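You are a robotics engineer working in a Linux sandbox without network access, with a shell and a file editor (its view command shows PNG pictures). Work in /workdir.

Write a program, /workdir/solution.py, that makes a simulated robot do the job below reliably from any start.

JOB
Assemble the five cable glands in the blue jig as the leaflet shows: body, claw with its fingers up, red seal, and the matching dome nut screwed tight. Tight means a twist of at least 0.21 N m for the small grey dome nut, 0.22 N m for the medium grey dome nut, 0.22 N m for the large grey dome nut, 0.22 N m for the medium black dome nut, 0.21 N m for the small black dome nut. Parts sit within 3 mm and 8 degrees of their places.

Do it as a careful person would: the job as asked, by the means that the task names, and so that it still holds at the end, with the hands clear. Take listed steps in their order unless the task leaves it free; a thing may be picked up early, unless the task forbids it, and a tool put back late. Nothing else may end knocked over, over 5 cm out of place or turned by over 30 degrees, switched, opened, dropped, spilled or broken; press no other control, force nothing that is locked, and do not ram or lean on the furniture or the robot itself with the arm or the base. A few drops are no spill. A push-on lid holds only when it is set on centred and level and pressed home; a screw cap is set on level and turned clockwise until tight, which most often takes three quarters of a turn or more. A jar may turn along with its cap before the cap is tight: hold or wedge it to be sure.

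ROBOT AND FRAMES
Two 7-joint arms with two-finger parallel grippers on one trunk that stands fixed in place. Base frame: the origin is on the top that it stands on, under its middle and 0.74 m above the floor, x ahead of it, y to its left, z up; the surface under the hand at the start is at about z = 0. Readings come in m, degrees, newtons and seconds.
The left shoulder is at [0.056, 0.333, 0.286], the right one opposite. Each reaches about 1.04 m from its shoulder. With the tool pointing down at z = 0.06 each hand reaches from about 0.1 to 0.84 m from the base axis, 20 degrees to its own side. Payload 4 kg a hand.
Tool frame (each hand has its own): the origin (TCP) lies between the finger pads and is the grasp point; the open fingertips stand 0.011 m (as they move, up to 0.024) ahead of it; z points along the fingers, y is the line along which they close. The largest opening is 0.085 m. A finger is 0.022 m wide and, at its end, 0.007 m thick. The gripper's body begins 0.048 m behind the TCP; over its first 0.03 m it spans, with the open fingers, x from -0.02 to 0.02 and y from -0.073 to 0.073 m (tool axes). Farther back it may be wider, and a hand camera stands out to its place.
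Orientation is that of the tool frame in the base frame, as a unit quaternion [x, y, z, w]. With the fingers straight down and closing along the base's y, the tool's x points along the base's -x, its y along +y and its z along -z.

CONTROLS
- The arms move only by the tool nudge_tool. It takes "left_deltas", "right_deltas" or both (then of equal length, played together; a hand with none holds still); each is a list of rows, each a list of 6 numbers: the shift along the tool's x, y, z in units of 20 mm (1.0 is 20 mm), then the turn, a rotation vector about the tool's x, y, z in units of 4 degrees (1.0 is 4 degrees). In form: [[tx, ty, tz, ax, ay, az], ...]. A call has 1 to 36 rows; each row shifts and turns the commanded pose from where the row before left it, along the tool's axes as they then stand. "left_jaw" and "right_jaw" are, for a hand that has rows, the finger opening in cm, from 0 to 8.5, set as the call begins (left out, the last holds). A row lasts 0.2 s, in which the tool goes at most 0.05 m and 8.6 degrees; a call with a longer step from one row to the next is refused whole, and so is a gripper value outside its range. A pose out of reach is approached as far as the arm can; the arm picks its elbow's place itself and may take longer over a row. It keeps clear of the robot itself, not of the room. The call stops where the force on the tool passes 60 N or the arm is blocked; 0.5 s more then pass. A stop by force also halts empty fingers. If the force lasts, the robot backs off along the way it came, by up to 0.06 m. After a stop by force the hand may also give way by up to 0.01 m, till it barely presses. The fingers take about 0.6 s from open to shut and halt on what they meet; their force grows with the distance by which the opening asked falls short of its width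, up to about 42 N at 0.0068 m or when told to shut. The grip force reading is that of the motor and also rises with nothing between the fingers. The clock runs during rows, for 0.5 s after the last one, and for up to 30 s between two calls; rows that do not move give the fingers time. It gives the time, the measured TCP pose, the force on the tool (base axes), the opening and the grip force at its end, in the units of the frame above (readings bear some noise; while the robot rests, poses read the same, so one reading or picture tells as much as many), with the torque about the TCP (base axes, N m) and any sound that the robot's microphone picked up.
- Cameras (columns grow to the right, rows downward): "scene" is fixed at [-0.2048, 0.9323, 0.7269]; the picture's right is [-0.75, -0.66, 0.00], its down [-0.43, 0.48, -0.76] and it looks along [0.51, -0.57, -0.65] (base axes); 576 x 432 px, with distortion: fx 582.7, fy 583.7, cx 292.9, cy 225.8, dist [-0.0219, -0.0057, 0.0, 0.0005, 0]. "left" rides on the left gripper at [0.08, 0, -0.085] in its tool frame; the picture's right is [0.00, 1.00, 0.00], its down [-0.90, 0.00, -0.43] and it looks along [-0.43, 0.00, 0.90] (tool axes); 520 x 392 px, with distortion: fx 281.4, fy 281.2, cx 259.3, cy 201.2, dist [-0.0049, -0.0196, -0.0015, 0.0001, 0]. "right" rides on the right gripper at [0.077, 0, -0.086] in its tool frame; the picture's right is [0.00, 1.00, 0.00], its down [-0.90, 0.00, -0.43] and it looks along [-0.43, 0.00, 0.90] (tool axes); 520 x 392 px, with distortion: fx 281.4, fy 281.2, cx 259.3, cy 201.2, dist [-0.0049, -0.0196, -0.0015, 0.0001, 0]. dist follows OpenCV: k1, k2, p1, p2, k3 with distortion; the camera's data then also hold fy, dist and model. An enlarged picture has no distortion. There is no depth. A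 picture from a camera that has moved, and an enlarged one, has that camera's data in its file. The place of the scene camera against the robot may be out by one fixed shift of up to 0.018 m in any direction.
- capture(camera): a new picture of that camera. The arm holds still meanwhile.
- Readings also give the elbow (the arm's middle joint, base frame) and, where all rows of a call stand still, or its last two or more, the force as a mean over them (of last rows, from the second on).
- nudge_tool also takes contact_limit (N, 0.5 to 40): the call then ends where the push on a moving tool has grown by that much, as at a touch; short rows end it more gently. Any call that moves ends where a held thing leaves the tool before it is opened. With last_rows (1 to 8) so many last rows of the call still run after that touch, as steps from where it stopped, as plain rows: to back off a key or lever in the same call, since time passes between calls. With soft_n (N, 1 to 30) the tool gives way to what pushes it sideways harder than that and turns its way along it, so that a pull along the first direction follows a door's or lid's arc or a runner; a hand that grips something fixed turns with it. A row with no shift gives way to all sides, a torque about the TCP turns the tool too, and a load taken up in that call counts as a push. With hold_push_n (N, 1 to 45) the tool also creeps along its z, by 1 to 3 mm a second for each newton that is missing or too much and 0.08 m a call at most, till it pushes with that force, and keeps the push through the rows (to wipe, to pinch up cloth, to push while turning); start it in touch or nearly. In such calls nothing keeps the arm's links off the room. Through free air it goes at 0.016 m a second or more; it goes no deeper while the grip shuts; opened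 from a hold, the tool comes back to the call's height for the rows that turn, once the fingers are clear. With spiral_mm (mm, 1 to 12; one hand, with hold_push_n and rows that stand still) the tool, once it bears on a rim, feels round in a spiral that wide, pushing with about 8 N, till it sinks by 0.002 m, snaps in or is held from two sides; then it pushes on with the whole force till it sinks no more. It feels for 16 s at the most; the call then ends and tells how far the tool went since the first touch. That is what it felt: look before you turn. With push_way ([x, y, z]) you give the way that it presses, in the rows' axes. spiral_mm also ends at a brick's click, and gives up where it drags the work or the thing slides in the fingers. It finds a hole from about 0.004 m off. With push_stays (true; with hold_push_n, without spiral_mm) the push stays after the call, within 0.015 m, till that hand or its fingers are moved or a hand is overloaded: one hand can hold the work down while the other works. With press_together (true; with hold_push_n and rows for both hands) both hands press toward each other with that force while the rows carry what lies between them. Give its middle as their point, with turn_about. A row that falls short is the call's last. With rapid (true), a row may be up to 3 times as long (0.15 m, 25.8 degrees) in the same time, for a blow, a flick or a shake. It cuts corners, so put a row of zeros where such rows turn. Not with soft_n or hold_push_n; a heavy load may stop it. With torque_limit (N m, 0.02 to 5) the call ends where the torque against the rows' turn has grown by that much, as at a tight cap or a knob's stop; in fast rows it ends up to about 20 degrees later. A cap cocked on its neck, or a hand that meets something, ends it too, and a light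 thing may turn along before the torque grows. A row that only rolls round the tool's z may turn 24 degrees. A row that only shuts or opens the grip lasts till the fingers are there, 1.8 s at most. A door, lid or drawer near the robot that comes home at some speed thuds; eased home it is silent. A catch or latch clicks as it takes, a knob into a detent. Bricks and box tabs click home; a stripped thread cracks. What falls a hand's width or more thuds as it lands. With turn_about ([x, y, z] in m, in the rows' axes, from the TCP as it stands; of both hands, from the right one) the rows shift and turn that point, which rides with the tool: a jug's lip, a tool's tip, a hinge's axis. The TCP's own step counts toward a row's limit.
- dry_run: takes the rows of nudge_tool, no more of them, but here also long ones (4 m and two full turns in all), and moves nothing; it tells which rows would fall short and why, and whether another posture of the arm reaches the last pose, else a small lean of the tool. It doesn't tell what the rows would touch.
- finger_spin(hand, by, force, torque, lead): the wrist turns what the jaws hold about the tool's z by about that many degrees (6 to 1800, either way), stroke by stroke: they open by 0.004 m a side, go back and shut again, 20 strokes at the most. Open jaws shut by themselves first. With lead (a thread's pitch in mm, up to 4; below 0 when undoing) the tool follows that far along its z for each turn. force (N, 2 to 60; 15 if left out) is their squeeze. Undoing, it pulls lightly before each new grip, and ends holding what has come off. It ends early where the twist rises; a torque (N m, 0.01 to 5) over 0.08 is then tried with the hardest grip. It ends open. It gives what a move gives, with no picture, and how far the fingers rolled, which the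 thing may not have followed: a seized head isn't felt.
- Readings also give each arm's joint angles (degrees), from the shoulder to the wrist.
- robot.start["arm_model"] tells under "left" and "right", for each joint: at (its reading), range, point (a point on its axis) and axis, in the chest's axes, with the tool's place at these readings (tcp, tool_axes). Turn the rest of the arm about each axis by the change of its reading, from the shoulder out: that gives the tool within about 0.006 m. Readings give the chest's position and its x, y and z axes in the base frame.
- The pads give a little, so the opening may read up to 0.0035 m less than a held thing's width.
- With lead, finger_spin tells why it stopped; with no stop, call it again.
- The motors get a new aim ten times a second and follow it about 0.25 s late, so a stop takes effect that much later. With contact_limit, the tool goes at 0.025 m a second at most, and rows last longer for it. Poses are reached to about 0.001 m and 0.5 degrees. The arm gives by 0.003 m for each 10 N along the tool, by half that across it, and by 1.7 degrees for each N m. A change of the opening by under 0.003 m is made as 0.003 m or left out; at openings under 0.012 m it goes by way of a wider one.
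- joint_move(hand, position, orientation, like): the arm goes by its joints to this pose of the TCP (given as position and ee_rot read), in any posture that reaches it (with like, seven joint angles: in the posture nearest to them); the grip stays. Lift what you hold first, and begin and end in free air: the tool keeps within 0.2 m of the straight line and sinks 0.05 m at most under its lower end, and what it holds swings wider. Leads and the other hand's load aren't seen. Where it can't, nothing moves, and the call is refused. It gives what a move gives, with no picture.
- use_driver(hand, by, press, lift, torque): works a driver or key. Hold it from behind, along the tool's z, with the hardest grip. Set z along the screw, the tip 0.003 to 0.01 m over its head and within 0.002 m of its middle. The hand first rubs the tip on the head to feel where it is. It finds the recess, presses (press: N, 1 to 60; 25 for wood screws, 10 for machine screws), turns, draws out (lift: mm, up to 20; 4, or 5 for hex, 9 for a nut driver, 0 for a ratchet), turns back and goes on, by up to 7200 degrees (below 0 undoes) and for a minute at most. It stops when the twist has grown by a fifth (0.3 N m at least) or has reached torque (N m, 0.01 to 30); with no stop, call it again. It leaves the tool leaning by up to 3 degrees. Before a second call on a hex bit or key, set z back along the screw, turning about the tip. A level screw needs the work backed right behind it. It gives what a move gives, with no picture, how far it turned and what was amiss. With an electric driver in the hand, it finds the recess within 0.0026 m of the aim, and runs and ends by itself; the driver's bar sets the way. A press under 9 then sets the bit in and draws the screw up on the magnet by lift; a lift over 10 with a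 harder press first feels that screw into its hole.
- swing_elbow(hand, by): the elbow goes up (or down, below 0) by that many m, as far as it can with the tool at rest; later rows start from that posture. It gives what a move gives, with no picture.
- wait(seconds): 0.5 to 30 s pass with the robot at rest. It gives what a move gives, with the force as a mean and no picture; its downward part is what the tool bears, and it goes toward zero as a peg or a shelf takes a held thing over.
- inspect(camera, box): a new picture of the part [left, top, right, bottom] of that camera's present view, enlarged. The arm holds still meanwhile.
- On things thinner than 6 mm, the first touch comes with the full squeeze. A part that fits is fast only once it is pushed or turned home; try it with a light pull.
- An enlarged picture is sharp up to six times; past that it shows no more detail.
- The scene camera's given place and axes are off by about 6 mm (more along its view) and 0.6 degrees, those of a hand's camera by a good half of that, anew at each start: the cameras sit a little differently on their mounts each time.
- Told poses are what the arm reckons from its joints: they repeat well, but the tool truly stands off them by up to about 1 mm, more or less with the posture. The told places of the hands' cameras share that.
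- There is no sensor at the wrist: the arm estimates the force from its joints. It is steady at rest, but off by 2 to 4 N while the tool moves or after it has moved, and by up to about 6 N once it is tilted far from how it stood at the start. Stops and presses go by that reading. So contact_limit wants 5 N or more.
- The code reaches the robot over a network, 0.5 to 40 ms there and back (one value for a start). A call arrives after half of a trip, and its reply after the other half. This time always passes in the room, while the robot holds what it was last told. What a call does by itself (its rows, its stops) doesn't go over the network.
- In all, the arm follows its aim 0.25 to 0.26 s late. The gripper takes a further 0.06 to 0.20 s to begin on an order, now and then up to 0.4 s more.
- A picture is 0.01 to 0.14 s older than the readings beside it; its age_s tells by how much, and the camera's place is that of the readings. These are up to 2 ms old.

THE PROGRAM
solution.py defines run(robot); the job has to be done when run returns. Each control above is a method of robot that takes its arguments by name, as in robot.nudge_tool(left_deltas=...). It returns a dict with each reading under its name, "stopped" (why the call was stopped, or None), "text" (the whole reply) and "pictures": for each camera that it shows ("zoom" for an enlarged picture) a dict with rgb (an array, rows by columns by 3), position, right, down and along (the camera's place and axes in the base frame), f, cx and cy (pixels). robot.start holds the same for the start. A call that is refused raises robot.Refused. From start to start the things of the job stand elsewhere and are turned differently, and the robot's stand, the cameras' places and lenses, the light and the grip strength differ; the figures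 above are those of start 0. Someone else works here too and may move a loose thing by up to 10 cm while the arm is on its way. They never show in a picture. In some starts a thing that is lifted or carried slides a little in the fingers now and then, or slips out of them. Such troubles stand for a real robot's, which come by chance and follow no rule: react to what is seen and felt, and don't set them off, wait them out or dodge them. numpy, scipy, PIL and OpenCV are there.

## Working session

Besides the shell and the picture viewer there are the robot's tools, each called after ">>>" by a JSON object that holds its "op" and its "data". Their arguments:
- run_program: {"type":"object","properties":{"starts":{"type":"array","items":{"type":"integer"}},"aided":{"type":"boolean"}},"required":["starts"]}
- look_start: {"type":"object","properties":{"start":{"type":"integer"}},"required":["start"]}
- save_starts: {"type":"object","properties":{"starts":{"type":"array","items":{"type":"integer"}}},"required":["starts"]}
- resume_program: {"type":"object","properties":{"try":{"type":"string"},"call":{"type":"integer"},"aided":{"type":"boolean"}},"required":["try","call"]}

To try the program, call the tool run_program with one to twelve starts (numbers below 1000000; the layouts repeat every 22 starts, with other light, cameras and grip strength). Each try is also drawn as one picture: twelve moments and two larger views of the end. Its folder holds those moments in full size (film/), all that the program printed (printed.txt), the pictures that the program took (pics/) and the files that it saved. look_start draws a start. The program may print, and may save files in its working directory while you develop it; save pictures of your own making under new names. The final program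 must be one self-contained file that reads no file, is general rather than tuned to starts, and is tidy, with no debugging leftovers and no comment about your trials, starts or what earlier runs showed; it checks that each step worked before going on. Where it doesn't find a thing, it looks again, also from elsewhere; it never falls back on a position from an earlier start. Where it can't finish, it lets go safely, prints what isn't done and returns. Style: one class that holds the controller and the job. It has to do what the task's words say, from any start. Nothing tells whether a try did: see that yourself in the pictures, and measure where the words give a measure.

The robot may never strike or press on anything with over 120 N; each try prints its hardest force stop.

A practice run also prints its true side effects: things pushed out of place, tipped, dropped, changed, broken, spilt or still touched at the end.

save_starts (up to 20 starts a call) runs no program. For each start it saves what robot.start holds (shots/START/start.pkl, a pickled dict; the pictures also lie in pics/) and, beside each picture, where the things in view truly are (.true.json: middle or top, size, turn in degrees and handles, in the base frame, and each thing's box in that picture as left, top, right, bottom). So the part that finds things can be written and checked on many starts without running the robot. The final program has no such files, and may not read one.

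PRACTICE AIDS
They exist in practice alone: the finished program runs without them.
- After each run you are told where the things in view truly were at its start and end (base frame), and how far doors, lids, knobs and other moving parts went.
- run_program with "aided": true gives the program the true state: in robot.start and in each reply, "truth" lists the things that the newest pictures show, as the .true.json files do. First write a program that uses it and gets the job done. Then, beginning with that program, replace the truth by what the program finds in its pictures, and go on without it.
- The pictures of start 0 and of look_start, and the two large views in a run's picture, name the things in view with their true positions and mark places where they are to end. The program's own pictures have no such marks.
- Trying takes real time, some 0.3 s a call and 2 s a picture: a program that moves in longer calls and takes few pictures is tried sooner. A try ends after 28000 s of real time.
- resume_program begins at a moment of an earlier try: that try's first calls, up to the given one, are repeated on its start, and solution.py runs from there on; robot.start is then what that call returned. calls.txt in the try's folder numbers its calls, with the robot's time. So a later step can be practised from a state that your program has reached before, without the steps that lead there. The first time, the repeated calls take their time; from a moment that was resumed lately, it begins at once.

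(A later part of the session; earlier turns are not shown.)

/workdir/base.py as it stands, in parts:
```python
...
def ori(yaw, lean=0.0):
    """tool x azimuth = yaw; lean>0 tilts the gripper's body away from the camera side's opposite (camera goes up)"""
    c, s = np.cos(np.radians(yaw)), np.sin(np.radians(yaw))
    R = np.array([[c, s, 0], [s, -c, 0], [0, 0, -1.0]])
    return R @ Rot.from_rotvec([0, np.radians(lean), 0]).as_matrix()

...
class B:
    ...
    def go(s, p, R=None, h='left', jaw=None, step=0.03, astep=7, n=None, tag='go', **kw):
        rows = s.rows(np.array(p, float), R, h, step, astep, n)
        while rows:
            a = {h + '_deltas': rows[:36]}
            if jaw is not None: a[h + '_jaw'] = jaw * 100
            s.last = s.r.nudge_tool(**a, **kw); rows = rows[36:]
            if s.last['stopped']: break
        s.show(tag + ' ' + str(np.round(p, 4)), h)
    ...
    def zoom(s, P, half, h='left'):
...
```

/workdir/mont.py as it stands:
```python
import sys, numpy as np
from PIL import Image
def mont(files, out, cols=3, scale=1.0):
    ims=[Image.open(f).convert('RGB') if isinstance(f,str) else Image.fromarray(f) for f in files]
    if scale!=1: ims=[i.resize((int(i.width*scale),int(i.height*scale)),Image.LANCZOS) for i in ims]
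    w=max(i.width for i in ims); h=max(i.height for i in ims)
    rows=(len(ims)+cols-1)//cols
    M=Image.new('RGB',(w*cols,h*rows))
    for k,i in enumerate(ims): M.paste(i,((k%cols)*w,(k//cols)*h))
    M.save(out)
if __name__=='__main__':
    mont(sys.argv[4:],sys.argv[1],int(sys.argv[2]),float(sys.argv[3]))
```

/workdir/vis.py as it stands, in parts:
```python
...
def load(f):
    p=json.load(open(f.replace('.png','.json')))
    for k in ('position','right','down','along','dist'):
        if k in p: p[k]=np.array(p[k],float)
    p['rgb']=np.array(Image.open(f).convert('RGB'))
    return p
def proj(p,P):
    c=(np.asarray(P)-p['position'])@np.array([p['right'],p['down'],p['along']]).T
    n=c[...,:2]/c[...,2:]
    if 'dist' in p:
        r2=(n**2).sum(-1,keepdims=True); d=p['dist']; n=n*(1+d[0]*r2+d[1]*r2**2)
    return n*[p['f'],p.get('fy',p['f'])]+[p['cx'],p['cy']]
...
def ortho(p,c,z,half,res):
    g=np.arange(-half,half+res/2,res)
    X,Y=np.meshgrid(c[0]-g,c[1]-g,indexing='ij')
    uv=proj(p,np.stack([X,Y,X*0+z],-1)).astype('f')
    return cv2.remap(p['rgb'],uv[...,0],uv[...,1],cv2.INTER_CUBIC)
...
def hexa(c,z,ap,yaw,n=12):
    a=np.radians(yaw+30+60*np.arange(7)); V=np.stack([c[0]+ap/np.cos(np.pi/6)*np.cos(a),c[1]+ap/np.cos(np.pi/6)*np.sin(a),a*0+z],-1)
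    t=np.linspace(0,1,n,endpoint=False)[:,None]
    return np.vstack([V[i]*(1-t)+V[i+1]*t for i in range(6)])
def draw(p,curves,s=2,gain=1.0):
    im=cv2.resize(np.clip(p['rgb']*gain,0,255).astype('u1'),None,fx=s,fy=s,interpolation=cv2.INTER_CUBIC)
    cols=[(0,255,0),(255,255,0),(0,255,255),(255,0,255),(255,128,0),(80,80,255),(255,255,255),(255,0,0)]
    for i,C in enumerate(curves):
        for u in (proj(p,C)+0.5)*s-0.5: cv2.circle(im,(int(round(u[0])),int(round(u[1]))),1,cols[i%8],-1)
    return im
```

View /workdir/pics/a.png

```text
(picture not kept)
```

```bash
cd /workdir; ls; cat > exp.py <<'EOF'
def run(robot):
    b = B(robot)
    b.go([0.37, -0.25, 0.33], None, h='right')
    J = [[0.269, 0.407 + 0.075 * k, 0.015] for k in (-2, -1, 0, 1, 2)]
    b.go([0.35, 0.41, 0.16], ori(180, 0))
    robot.capture(camera='left')
    for P in J: b.zoom(P, 0.05)
    for P in ([0.387,0.366,0.015],[0.455,0.36,0.015],[0.44,0.28,0.015],[0.43,0.45,0.015]): b.zoom(P, 0.045)
    b.go([0.35, 0.41, 0.16], ori(90, 0))
    robot.capture(camera='left')
    for P in J[2:]: b.zoom(P, 0.05)
    b.go([0.35, 0.41, 0.16], ori(0, 0))
    robot.capture(camera='left')
    for P in J[1:4]: b.zoom(P, 0.05)
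    for P in ([0.387,0.366,0.015],[0.455,0.36,0.015],[0.44,0.28,0.015],[0.43,0.45,0.015]): b.zoom(P, 0.045)
    b.go([0.40, 0.41, 0.14], ori(0, -25))
    robot.capture(camera='left')
    for P in J: b.zoom(P, 0.05)
    b.go([0.35, 0.41, 0.25], ori(0, 0))
    b.go([0.35, 0.41, 0.40], ori(0, 0))
    robot.capture(camera='left')
    b.go([0.42, 0.41, 0.40], ori(0, 30))
    robot.capture(camera='left')
    for box in ([120,30,260,135],[260,30,400,135],[120,110,260,215],[260,110,400,215]):
        robot.inspect(camera='left', box=box)
EOF
cat base.py exp.py > solution.py
```

```text
base.py
exp.py
mont.py
pics
runs
shots
solution.py
start0
t1.py
t2.py
vis.py
```

>>> {"op": "run_program", "data": {"starts": [4]}}

```text
start 4: the program ran to its end; ended at 19 s after 42 calls; force stops 0; side effects: none; picture: runs/006_start4/film.png
truly, at the start (base frame, m): small grey gland body middle [0.337, 0.148, 0.015], turned 3.0 degrees; small claw middle [0.179, 0.649, 0.009], turned -40.0 degrees; small seal middle [0.192, 0.223, 0.008], turned -51.0 degrees; medium grey gland body middle [0.414, 0.598, 0.015], turned 90.0 degrees; medium claw middle [0.33, 0.639, 0.009], turned -120.0 degrees; medium seal middle [0.15, 0.383, 0.008], turned 143.0 degrees; large grey gland body middle [0.387, 0.366, 0.015], turned -63.0 degrees; large claw middle [0.403, 0.677, 0.009], turned -1.0 degrees; large seal middle [0.441, 0.181, 0.008], turned -5.0 degrees; medium black gland body middle [0.365, 0.517, 0.015], turned -12.0 degrees; medium claw middle [0.172, 0.458, 0.009], turned -4.0 degrees; medium seal middle [0.122, 0.605, 0.008], turned -88.0 degrees; small black gland body middle [0.366, 0.251, 0.015], turned 174.0 degrees; small claw middle [0.174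, 0.526, 0.009], turned -31.0 degrees; small seal middle [0.413, 0.117, 0.008], turned -81.0 degrees; small grey dome nut middle [0.205, 0.301, 0.012], turned -102.0 degrees
truly, at the end (base frame, m): small grey gland body middle [0.337, 0.148, 0.015], turned 3.0 degrees; small claw middle [0.179, 0.649, 0.009], turned -40.0 degrees; small seal middle [0.192, 0.223, 0.008], turned -51.0 degrees; medium grey gland body middle [0.414, 0.598, 0.015], turned 90.0 degrees; medium claw middle [0.33, 0.639, 0.009], turned -120.0 degrees; medium seal middle [0.15, 0.383, 0.008], turned 143.0 degrees; large grey gland body middle [0.387, 0.366, 0.015], turned -63.0 degrees; large claw middle [0.403, 0.677, 0.009], turned -1.0 degrees; large seal middle [0.441, 0.181, 0.008], turned -5.0 degrees; medium black gland body middle [0.365, 0.517, 0.015], turned -12.0 degrees; medium claw middle [0.172, 0.458, 0.009], turned -4.0 degrees; medium seal middle [0.122, 0.605, 0.008], turned -88.0 degrees; small black gland body middle [0.366, 0.251, 0.015], turned 174.0 degrees; small claw middle [0.174, 0.526, 0.009], turned -31.0 degrees; small seal middle [0.413, 0.117, 0.008], turned -81.0 degrees; small grey dome nut middle [0.205, 0.301, 0.012], turned -102.0 degrees
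go [ 0.37 -0.25  0.33] t 2.8 p [0.3695, -0.25, 0.3302] q [0.0, 1.0, 0.002, 0.0] F [1.7, -3.2, -2.0] T [0.58, 0.39, 0.05] w 0.0853 g 0.1 J [23.5, 1.4, 9.7, 100.9, -0.4, 77.6, 166.3] STOP None {"right joints allow a turn about the tool's z of": [340.0, -10.0]}
go [0.35 0.41 0.16] t 4.7 p [0.3495, 0.4099, 0.1597] q [0.0, 1.0, 0.0, -0.001] F [-1.9, 1.5, 0.0] T [-0.14, -0.33, 0.12] w 0.0853 g 0.0 J [-11.0, 11.6, 5.4, 125.2, -1.5, 43.4, -162.6] STOP None {"left joints allow a turn about the tool's z of": [360.0, -20.0]}
go [0.35 0.41 0.16] t 8.3 p [0.3502, 0.4107, 0.1597] q [0.709, 0.705, 0.002, 0.002] F [0.5, 1.3, 1.7] T [-0.22, 0.09, 0.06] w 0.0853 g 0.1 J [-23.0, 11.9, -8.4, 124.9, 2.4, 43.0, -76.7] STOP None {"left joints allow a turn about the tool's z of": [340.0, -110.0]}
go [0.35 0.41 0.16] t 11.7 p [0.3495, 0.4095, 0.1598] q [1.0, 0.003, 0.001, -0.002] F [-0.2, 2.4, -2.3] T [-0.33, -0.05, 0.01] w 0.0853 g 0.0 J [-38.3, 13.6, -27.0, 124.5, 9.1, 43.7, 5.1] STOP None {"left joints allow a turn about the tool's z of": [250.0, -200.0]}
go [0.4  0.41 0.14] t 13.4 p [0.3999, 0.4101, 0.14] q [0.975, 0.001, -0.221, 0.001] F [-2.9, 1.4, 1.0] T [-0.31, -0.6, 0.2] w 0.0853 g 0.0 J [-24.8, 38.2, -23.5, 95.3, 15.7, 75.8, -5.0] STOP None {"left joints allow a turn about the tool's z of": [230.0, -250.0]}
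go [0.35 0.41 0.25] t 15.2 p [0.3498, 0.4101, 0.2494] q [1.0, -0.001, 0.005, -0.001] F [1.5, -0.5, -0.4] T [0.14, 0.2, 0.01] w 0.0853 g 0.1 J [-41.7, 3.9, -27.4, 114.5, 2.0, 61.5, 13.5] STOP None {"left joints allow a turn about the tool's z of": [160.0, -190.0]}
go [0.35 0.41 0.4 ] t 17.0 p [0.3502, 0.4108, 0.4007] q [1.0, -0.001, -0.001, 0.0] F [-1.4, 1.7, 0.6] T [-0.24, -0.19, 0.05] w 0.0853 g 0.1 J [-41.4, -1.2, -24.7, 90.4, -0.5, 90.8, 16.8] STOP None {"left joints allow a turn about the tool's z of": [150.0, -190.0]}
go [0.42 0.41 0.4 ] t 18.6 p [0.4203, 0.4103, 0.3991] q [0.967, 0.001, 0.256, 0.002] F [1.0, 1.2, -0.8] T [-0.14, 0.31, -0.04] w 0.0853 g 0.1 J [-46.6, -12.8, -18.2, 107.1, -20.3, 59.7, 34.1] STOP None {"left joints allow a turn about the tool's z of": [150.0, -260.0]}
```

```bash
cd /workdir; ls runs/006_start4/pics/*.png | xargs -n1 basename | tr '\n' ' '; python3 mont.py pics/a.png 7 0.52 $(ls runs/006_start4/pics/*.png | grep -v 000_)
```

```text
000_left.png 000_right.png 000_scene.png 003_left.png 004_zoom.png 005_zoom.png 006_zoom.png 007_zoom.png 008_zoom.png 009_zoom.png 011_zoom.png 012_zoom.png 013_zoom.png 015_left.png 016_zoom.png 017_zoom.png 018_zoom.png 021_left.png 022_zoom.png 023_zoom.png 024_zoom.png 025_zoom.png 026_zoom.png 027_zoom.png 028_zoom.png 030_left.png 031_zoom.png 032_zoom.png 033_zoom.png 034_zoom.png 035_zoom.png 039_left.png 041_left.png 042_zoom.png 043_zoom.png 044_zoom.png 045_zoom.png 
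```

View /workdir/pics/a.png

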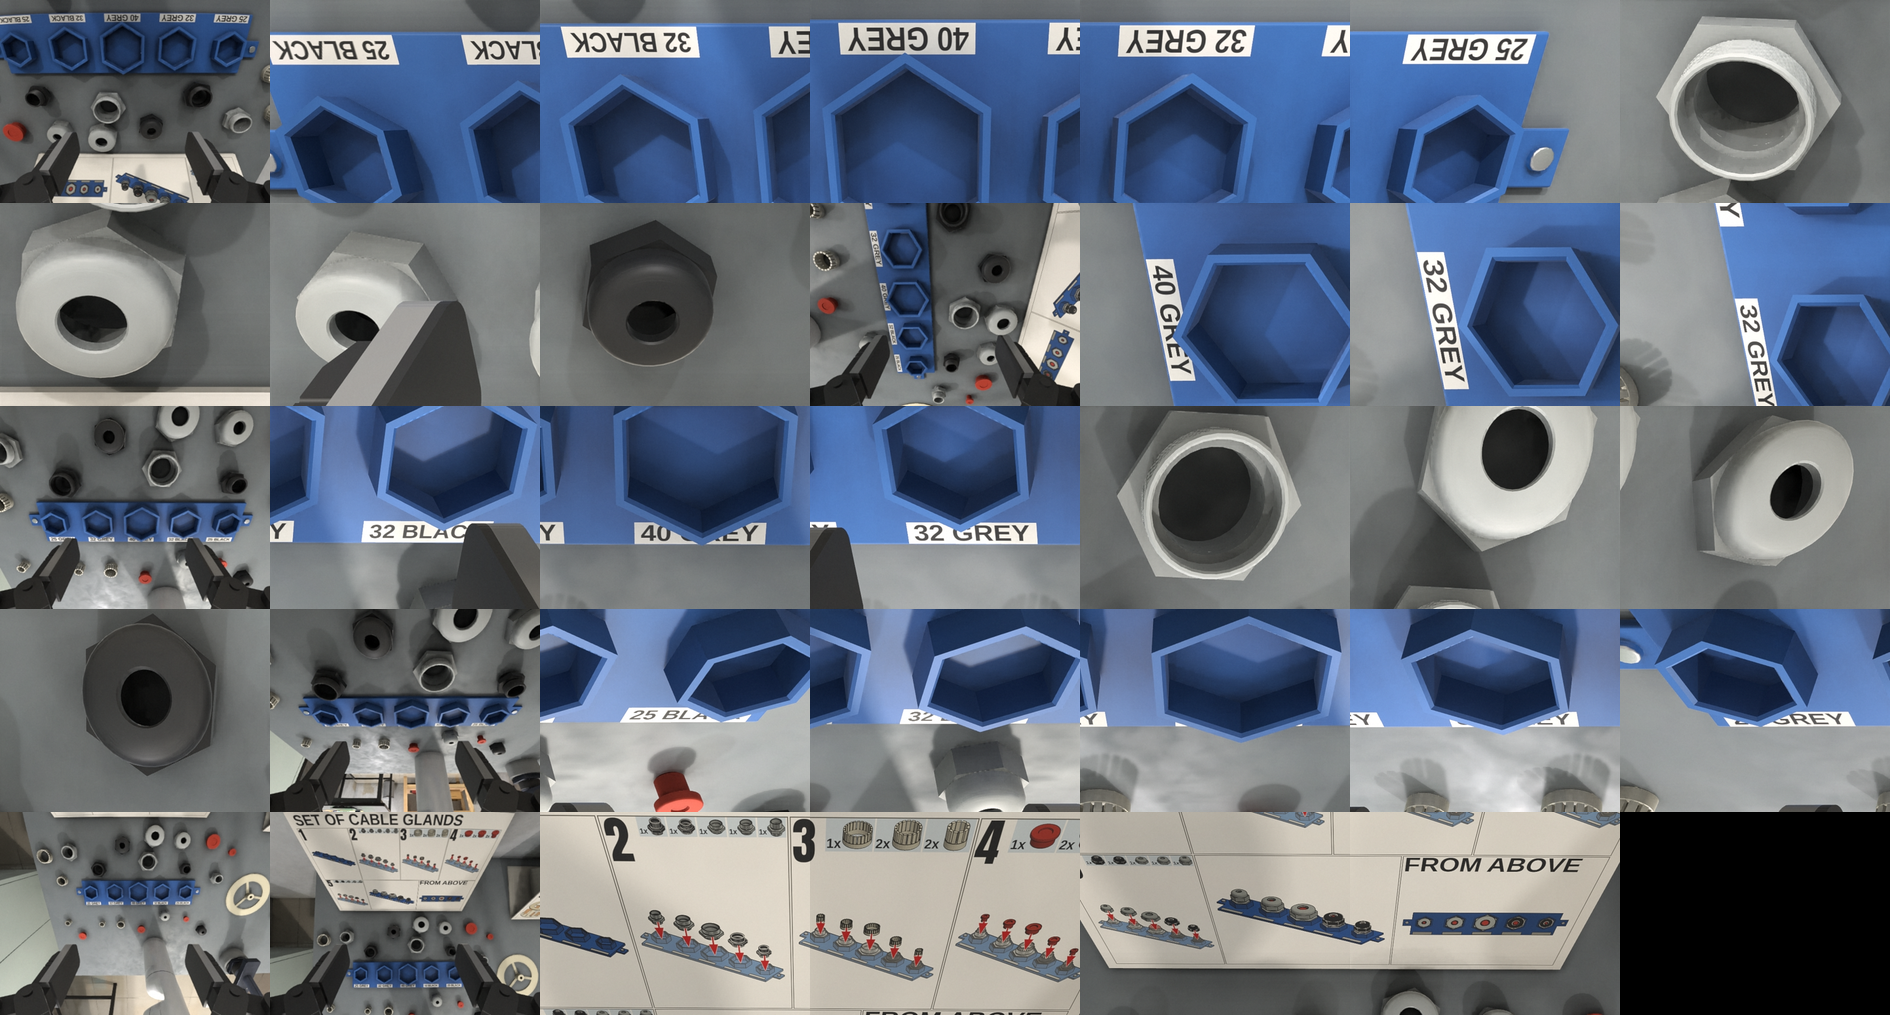

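```bash
cd /workdir; cat > t3.py <<'EOF'
from vis import *
from mont import mont
from scipy.optimize import least_squares
from scipy.spatial.transform import Rotation as Rot
from scipy.ndimage import map_coordinates, gaussian_filter
D='runs/006_start4/pics/'
def fix(p,k):
    A=np.array([p['right'],p['down'],p['along']]).T
    U,_,Vt=np.linalg.svd(A); A=U@Vt
    q=dict(p); q['position']=p['position']+A@k[:3]; A=A@Rot.from_rotvec(k[3:6]).as_matrix()
    q['right'],q['down'],q['along']=A.T; return q
def edges(p,C,T,rng):
    """search along normals; returns target points, normals, strength"""
    u=proj(p,C); t=proj(p,C+T*1e-4)-u; t/=np.linalg.norm(t,axis=1,keepdims=True); n=np.stack([t[:,1],-t[:,0]],1)
    s=np.arange(-rng,rng+.01,0.25); S=u[:,None]+n[:,None]*s[None,:,None]
    g=p.setdefault('g',gaussian_filter(p['rgb'].astype(float),(0.8,0.8,0)))
    V=sum(np.stack([map_coordinates(g[...,c],[S[...,1]+a*t[:,1:2],S[...,0]+a*t[:,0:1]],order=1,mode='nearest') for c in range(3)],-1) for a in (-2,-1,0,1,2))/5
    G=np.linalg.norm(np.gradient(V,axis=1),axis=2)*4
    k=G.argmax(1); ok=(k>0)&(k<len(s)-1)&(u[:,0]>5)&(u[:,0]<514)&(u[:,1]>5)&(u[:,1]<386)&(G.max(1)>2)
    return u+n*s[k][:,None],n,ok
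def tang(C,closed=True):
    T=np.roll(C,-1,0)-C; return T/np.linalg.norm(T,axis=1,keepdims=True)
if __name__=='__main__':
    names=['003_left','004_zoom','005_zoom','006_zoom','007_zoom','008_zoom','015_left','016_zoom','017_zoom','018_zoom','021_left','022_zoom','023_zoom','024_zoom','030_left','032_zoom','033_zoom','034_zoom']
    P=[load(D+n+'.png') for n in names]
    ims=[]
    for i in (0,6,10):
        o=ortho(P[i],(0.279,0.407),0.02,0.22,0.00025)[680:1080].copy()
        for k in range(-2,3): cv2.drawMarker(o,(880+k*300,200),(0,255,0))
        ims.append(o)
    mont(ims,'pics/a.png',1,1)
EOF
python3 t3.py
```

```text
(no output)
```

View /workdir/pics/a.png

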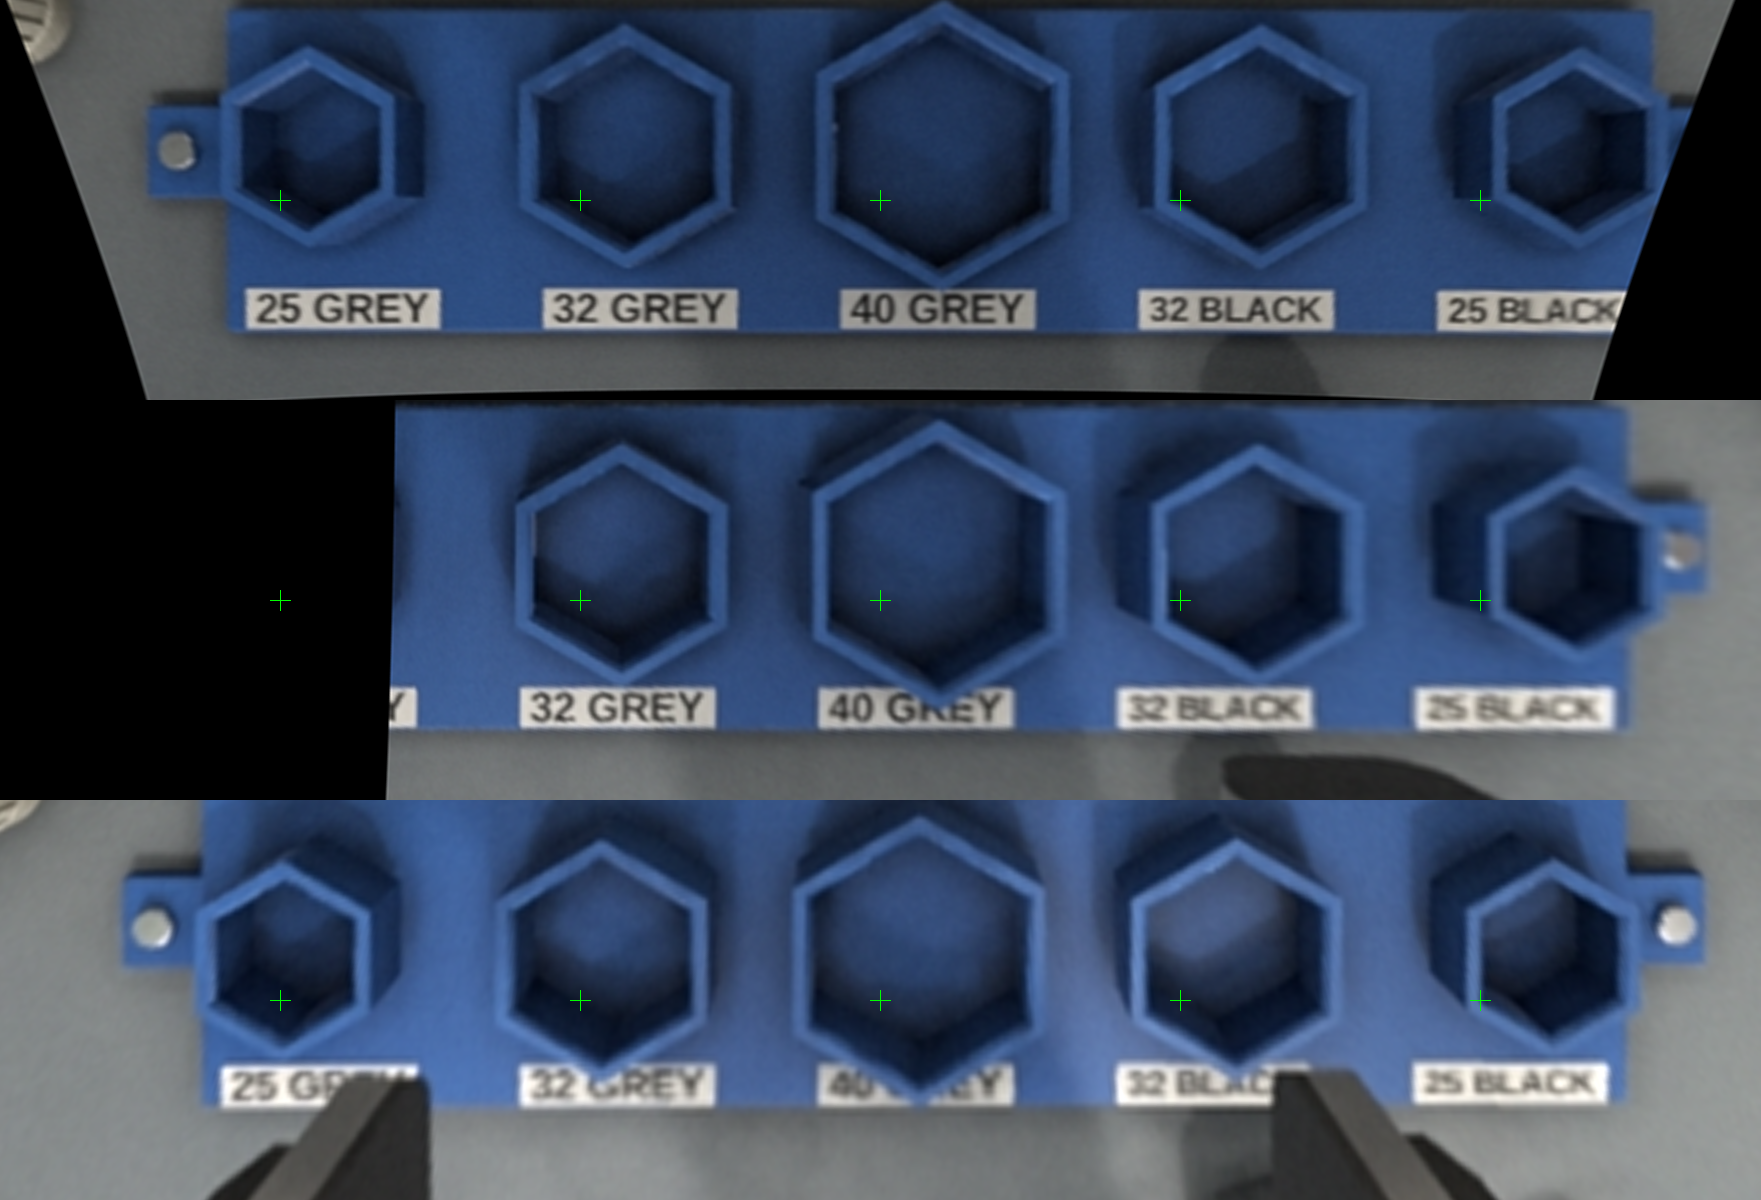

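```bash
cd /workdir; cat > t4.py <<'EOF'
from t3 import *
names=['003_left','004_zoom','005_zoom','006_zoom','007_zoom','008_zoom','015_left','016_zoom','017_zoom','018_zoom','021_left','022_zoom','023_zoom','024_zoom','030_left','032_zoom','033_zoom','034_zoom']
P=[load(D+n+'.png') for n in names]
# x: cam6, jx,jy,jyaw,z,spacing, ap x3, wall
x=np.array([-0.003,0,0,0,0,0, 0.2905,0.394,0,0.02,0.0795,0.0175,0.022,0.027,0.004])
def curves(x):
    out=[];T=[]
    for k,s in zip(range(-2,3),(0,1,2,1,0)):
        c=x[6:8]+k*x[10]*np.array([-np.sin(x[8]),np.cos(x[8])])
        for ap in (x[11+s],x[11+s]+x[14]):
            H=hexa(c,x[9],ap,30+np.degrees(x[8]),10); t=tang(H); m=(np.arange(60)%10>1)&(np.arange(60)%10<9)
            out.append(H[m]);T.append(t[m])
    return np.vstack(out),np.vstack(T)
for it,rng in enumerate([.0019,.0019,.0015,.001,.001,.0007,.0007]):
    C,T=curves(x); obs=[]
    for p in P:
        p.setdefault('g',gaussian_filter(p['rgb'].astype(float),(0.8,0.8,0)))
        q=fix(p,x[:6]); sc=p['f']/np.linalg.norm(C.mean(0)-p['position'])
        obs.append(edges(q,C,T,max(rng*sc,1.5))+(sc,))
    def res(x):
        C,_=curves(x)
        return np.concatenate([(((proj(fix(p,x[:6]),C)-u)*n).sum(1)/sc*1000)[ok] for p,(u,n,ok,sc) in zip(P,obs)]+[x[:3]*100,x[3:6]*50])
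    r=least_squares(res,x,loss='cauchy',f_scale=0.2,x_scale=1e-3); x=r.x
    print(np.round(x*1000,2),np.median(abs(r.fun)).round(3))
C,_=curves(x)
for p,(u,n,ok,sc),nm in zip(P,obs,names):
    e=(((proj(fix(p,x[:6]),C)-u)*n).sum(1)/sc*1000)[ok]; print(nm,ok.sum(),np.median(abs(e)).round(3),end='; ')
np.save('cam4.npy',x[:6])
ims=[]
for i in (3,16):
    cs=[C]
    c=x[6:8]
    cs+= [hexa(c,0.004,x[13],30),hexa(c,0.004,x[13]+x[14],30)]
    ims.append(draw(fix(P[i],x[:6]),cs))
mont(ims,'pics/a.png',2,0.85)
EOF
python3 t4.py
```

```text
[ -1.54   1.53   6.33   5.33  -2.07   6.05 292.54 395.07  -6.11  22.24
  76.67  16.8   21.08  25.92   4.27] 0.448
[ -1.37   1.14  23.82  11.37  -1.01   9.29 297.22 396.65  -9.25  23.41
  70.46  15.74  19.73  24.26   3.64] 0.431
[-1.3600e+00  1.2700e+00  2.6110e+01  1.3150e+01 -4.0000e-02  8.1900e+00
  2.9782e+02  3.9685e+02 -8.3000e+00  2.3480e+01  6.9680e+01  1.5760e+01
  1.9750e+01  2.4240e+01  3.3800e+00] 0.363
[ -1.54   1.97  23.79  15.08   0.74   8.16 297.26 396.73  -8.11  23.44
  70.48  15.98  20.03  24.57   3.4 ] 0.29
[ -1.74   3.01  18.74  16.83   1.43   8.05 295.95 396.41  -7.92  23.29
  72.27  16.4   20.56  25.22   3.44] 0.275
[ -1.95   3.28  16.79  16.9    2.38   6.93 295.48 396.21  -6.49  23.24
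  72.97  16.54  20.71  25.45   3.47] 0.239
[ -2.01   3.46  16.05  17.18   2.62   6.83 295.32 396.16  -6.34  23.26
  73.2   16.61  20.78  25.54   3.48] 0.235
003_left 276 0.405; 004_zoom 43 0.05; 005_zoom 39 0.067; 006_zoom 41 0.159; 007_zoom 49 0.341; 008_zoom 33 0.079; 015_left 125 0.453; 016_zoom 28 0.246; 017_zoom 25 0.471; 018_zoom 15 0.46; 021_left 301 0.215; 022_zoom 35 0.167; 023_zoom 32 0.202; 024_zoom 43 0.525; 030_left 236 0.231; 032_zoom 74 0.234; 033_zoom 65 0.355; 034_zoom 55 0.332; 
```

View /workdir/pics/a.png

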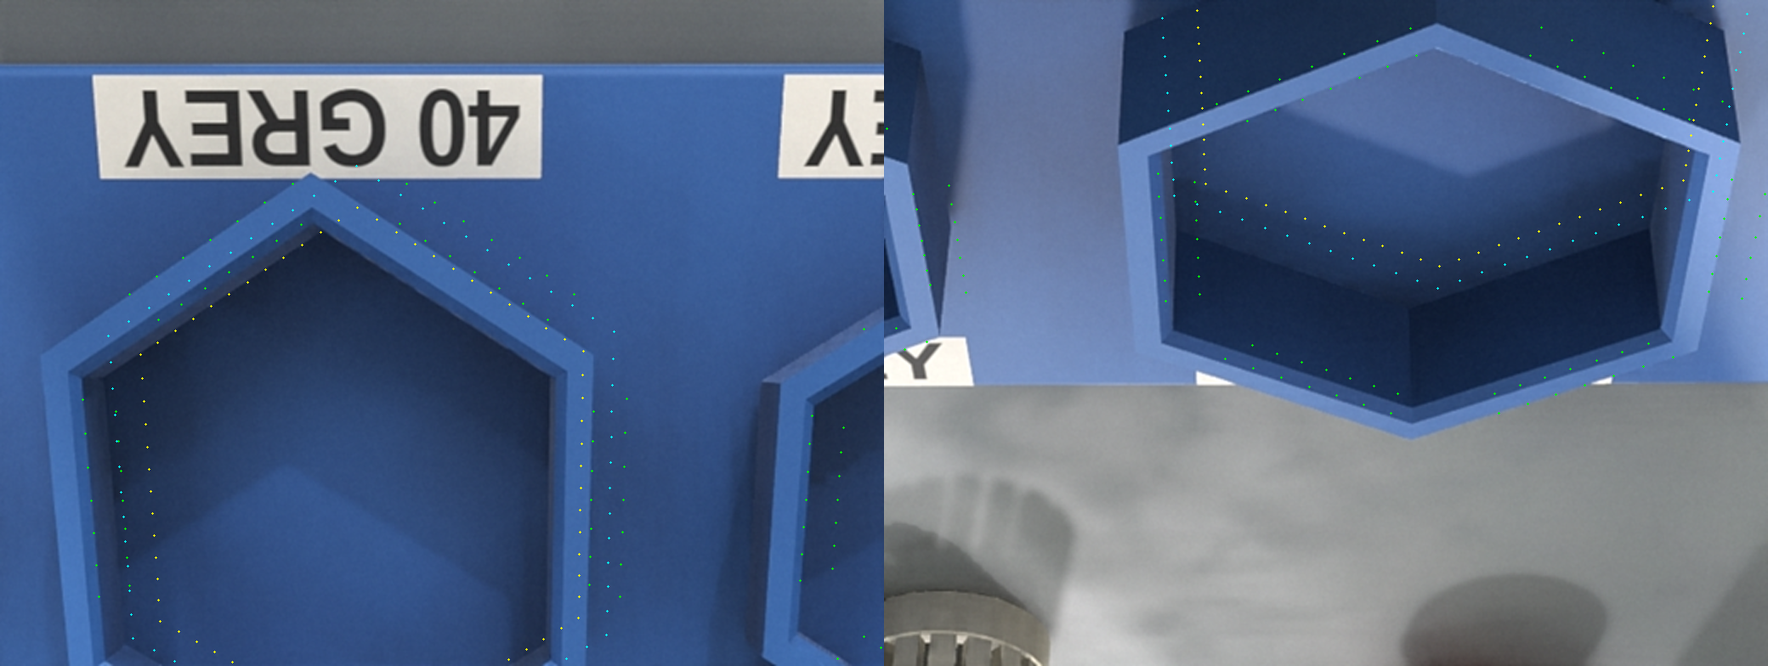

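```bash
cd /workdir; cat > t5.py <<'EOF'
from t3 import *
names=['003_left','004_zoom','005_zoom','006_zoom','007_zoom','008_zoom','015_left','016_zoom','017_zoom','021_left','022_zoom','023_zoom','024_zoom','030_left','032_zoom','033_zoom','034_zoom']
P=[load(D+n+'.png') for n in names]
AP=[0.0175,0.022,0.027,0.022,0.0175]
def hexd(n,res,yaw):
    g=(np.arange(2*n+1)-n)*res; X,Y=np.meshgrid(-g,-g,indexing='ij')
    return np.max([X*np.cos(a)+Y*np.sin(a) for a in np.radians(yaw+60*np.arange(6))],0)
obs=[]
for i,p in enumerate(P):
    for k in range(5):
        c=np.array([0.2905,0.394+(k-2)*0.08]); u=proj(p,np.r_[c,0.02])
        if not(40<u[0]<480 and 40<u[1]<352) : continue
        if 'zoom' in names[i] and np.linalg.norm(u-[260,196])>170: continue
        o=np.log(ortho(p,c,0.02,0.05,0.00025)[...,1].astype('f')+10)
        d=hexd(150,0.00025,30)-AP[k]; T=np.exp(-((d-0.0023)/0.0012)**2); T2=np.exp(-((d-0.0023)/0.003)**2); T=(T/T.sum()-T2/T2.sum()).astype('f')
        S=cv2.matchTemplate(o,T,cv2.TM_CCORR); a,b=np.unravel_index(S.argmax(),S.shape)
        cc=c-(np.array([a,b])-50)*0.00025
        obs.append((i,k,proj(p,np.r_[cc,0.02]),p['f']/np.linalg.norm(p['position']-np.r_[c,0])))
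x=np.array([0,0,0,0,0,0, 0.2905,0.394,0,0.02,0.08])
def ctr(x,k): return np.r_[x[6:8]+(k-2)*x[10]*np.array([-np.sin(x[8]),np.cos(x[8])]),x[9]]
def res(x): return np.concatenate([(proj(fix(P[i],x[:6]),ctr(x,k))-u)/sc*1000 for i,k,u,sc in obs]+[x[:3]*50,x[3:6]*30])
r=least_squares(res,x,loss='cauchy',f_scale=0.3,x_scale=1e-3); x=r.x; print(np.round(x*1000,2)); print(np.round(r.fun[:-6].reshape(-1,2),1).tolist())
x=np.r_[x,0.0215,0.026,0.031]
def curves(x):
    out=[];T=[]
    for k,s in zip(range(5),(0,1,2,1,0)):
        H=hexa(ctr(x,k),x[9],x[11+s],30+np.degrees(x[8]),10); t=tang(H); m=(np.arange(60)%10>1)&(np.arange(60)%10<9)
        out.append(H[m]);T.append(t[m])
    return np.vstack(out),np.vstack(T)
for it,rng in enumerate([.0012,.001,.001,.0007,.0007]):
    C,T=curves(x); ob=[]
    for p in P:
        p.setdefault('g',gaussian_filter(p['rgb'].astype(float),(0.8,0.8,0)))
        q=fix(p,x[:6]); sc=p['f']/np.linalg.norm(C.mean(0)-p['position'])
        ob.append(edges(q,C,T,max(rng*sc,1.5))+(sc,))
    def res(x):
        C,_=curves(x)
        return np.concatenate([(((proj(fix(p,x[:6]),C)-u)*n).sum(1)/sc*1000)[ok] for p,(u,n,ok,sc) in zip(P,ob)]+[x[:3]*100,x[3:6]*50])
    r=least_squares(res,x,loss='cauchy',f_scale=0.2,x_scale=1e-3); x=r.x
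    print(np.round(x*1000,2).tolist(),np.median(abs(r.fun)).round(3))
np.save('cam4.npy',x[:6])
C,_=curves(x)
ims=[]
for i in (3,15):
    c=x[6:8]
    cs=[C,hexa(c,x[9],x[13]-.003,30),hexa(c,x[9]-.0015,x[13]-.0045,30),hexa(c,0.004,x[13]-.0045,30),hexa(c,0.004,x[13],30)]
    ims.append(draw(fix(P[i],x[:6]),cs))
mont(ims,'pics/a.png',2,0.85)
EOF
python3 t5.py
```

```text
[  2.22  -0.7   -1.16   2.08   1.56   4.7  290.8  394.8   -4.19  21.14
  79.02]
[[0.4, 0.3], [0.1, -0.0], [0.2, 0.0], [-0.1, -0.3], [-0.0, -0.1], [-0.3, -0.0], [-0.2, 0.0], [-0.1, 0.0], [-0.2, 0.1], [-0.1, -0.4], [0.1, -0.2], [0.2, 0.1], [0.0, 0.0], [0.7, -0.4], [-0.1, -0.6], [0.0, 0.2], [0.1, 0.3], [0.2, 0.4], [-0.1, 0.0], [-0.1, 0.1], [-0.6, -0.7], [-7.3, -4.4], [-0.2, -0.9], [0.2, -0.1], [0.2, 0.1], [0.2, 0.4], [0.5, 0.1], [-0.0, -0.0], [-0.2, -0.4], [-0.1, 0.3], [-0.0, -0.5]]
[2.34, -1.38, 0.85, 1.41, 0.22, 9.16, 291.15, 395.1, -9.52, 21.04, 78.59, 21.55, 26.09, 31.18] 0.214
[2.71, -1.04, 0.56, 1.71, -1.24, 10.62, 291.17, 395.14, -11.37, 21.65, 78.52, 21.6, 26.1, 31.21] 0.189
[2.49, -1.05, 0.5, 1.57, -0.15, 9.36, 291.18, 395.05, -9.75, 21.73, 78.53, 21.64, 26.11, 31.2] 0.21
[2.52, -0.94, 0.77, 2.01, -0.18, 9.03, 291.25, 395.04, -9.64, 21.75, 78.44, 21.61, 26.1, 31.18] 0.192
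[2.52, -1.03, 0.8, 1.6, -0.19, 9.07, 291.26, 395.04, -9.75, 21.78, 78.42, 21.58, 26.09, 31.17] 0.205
```

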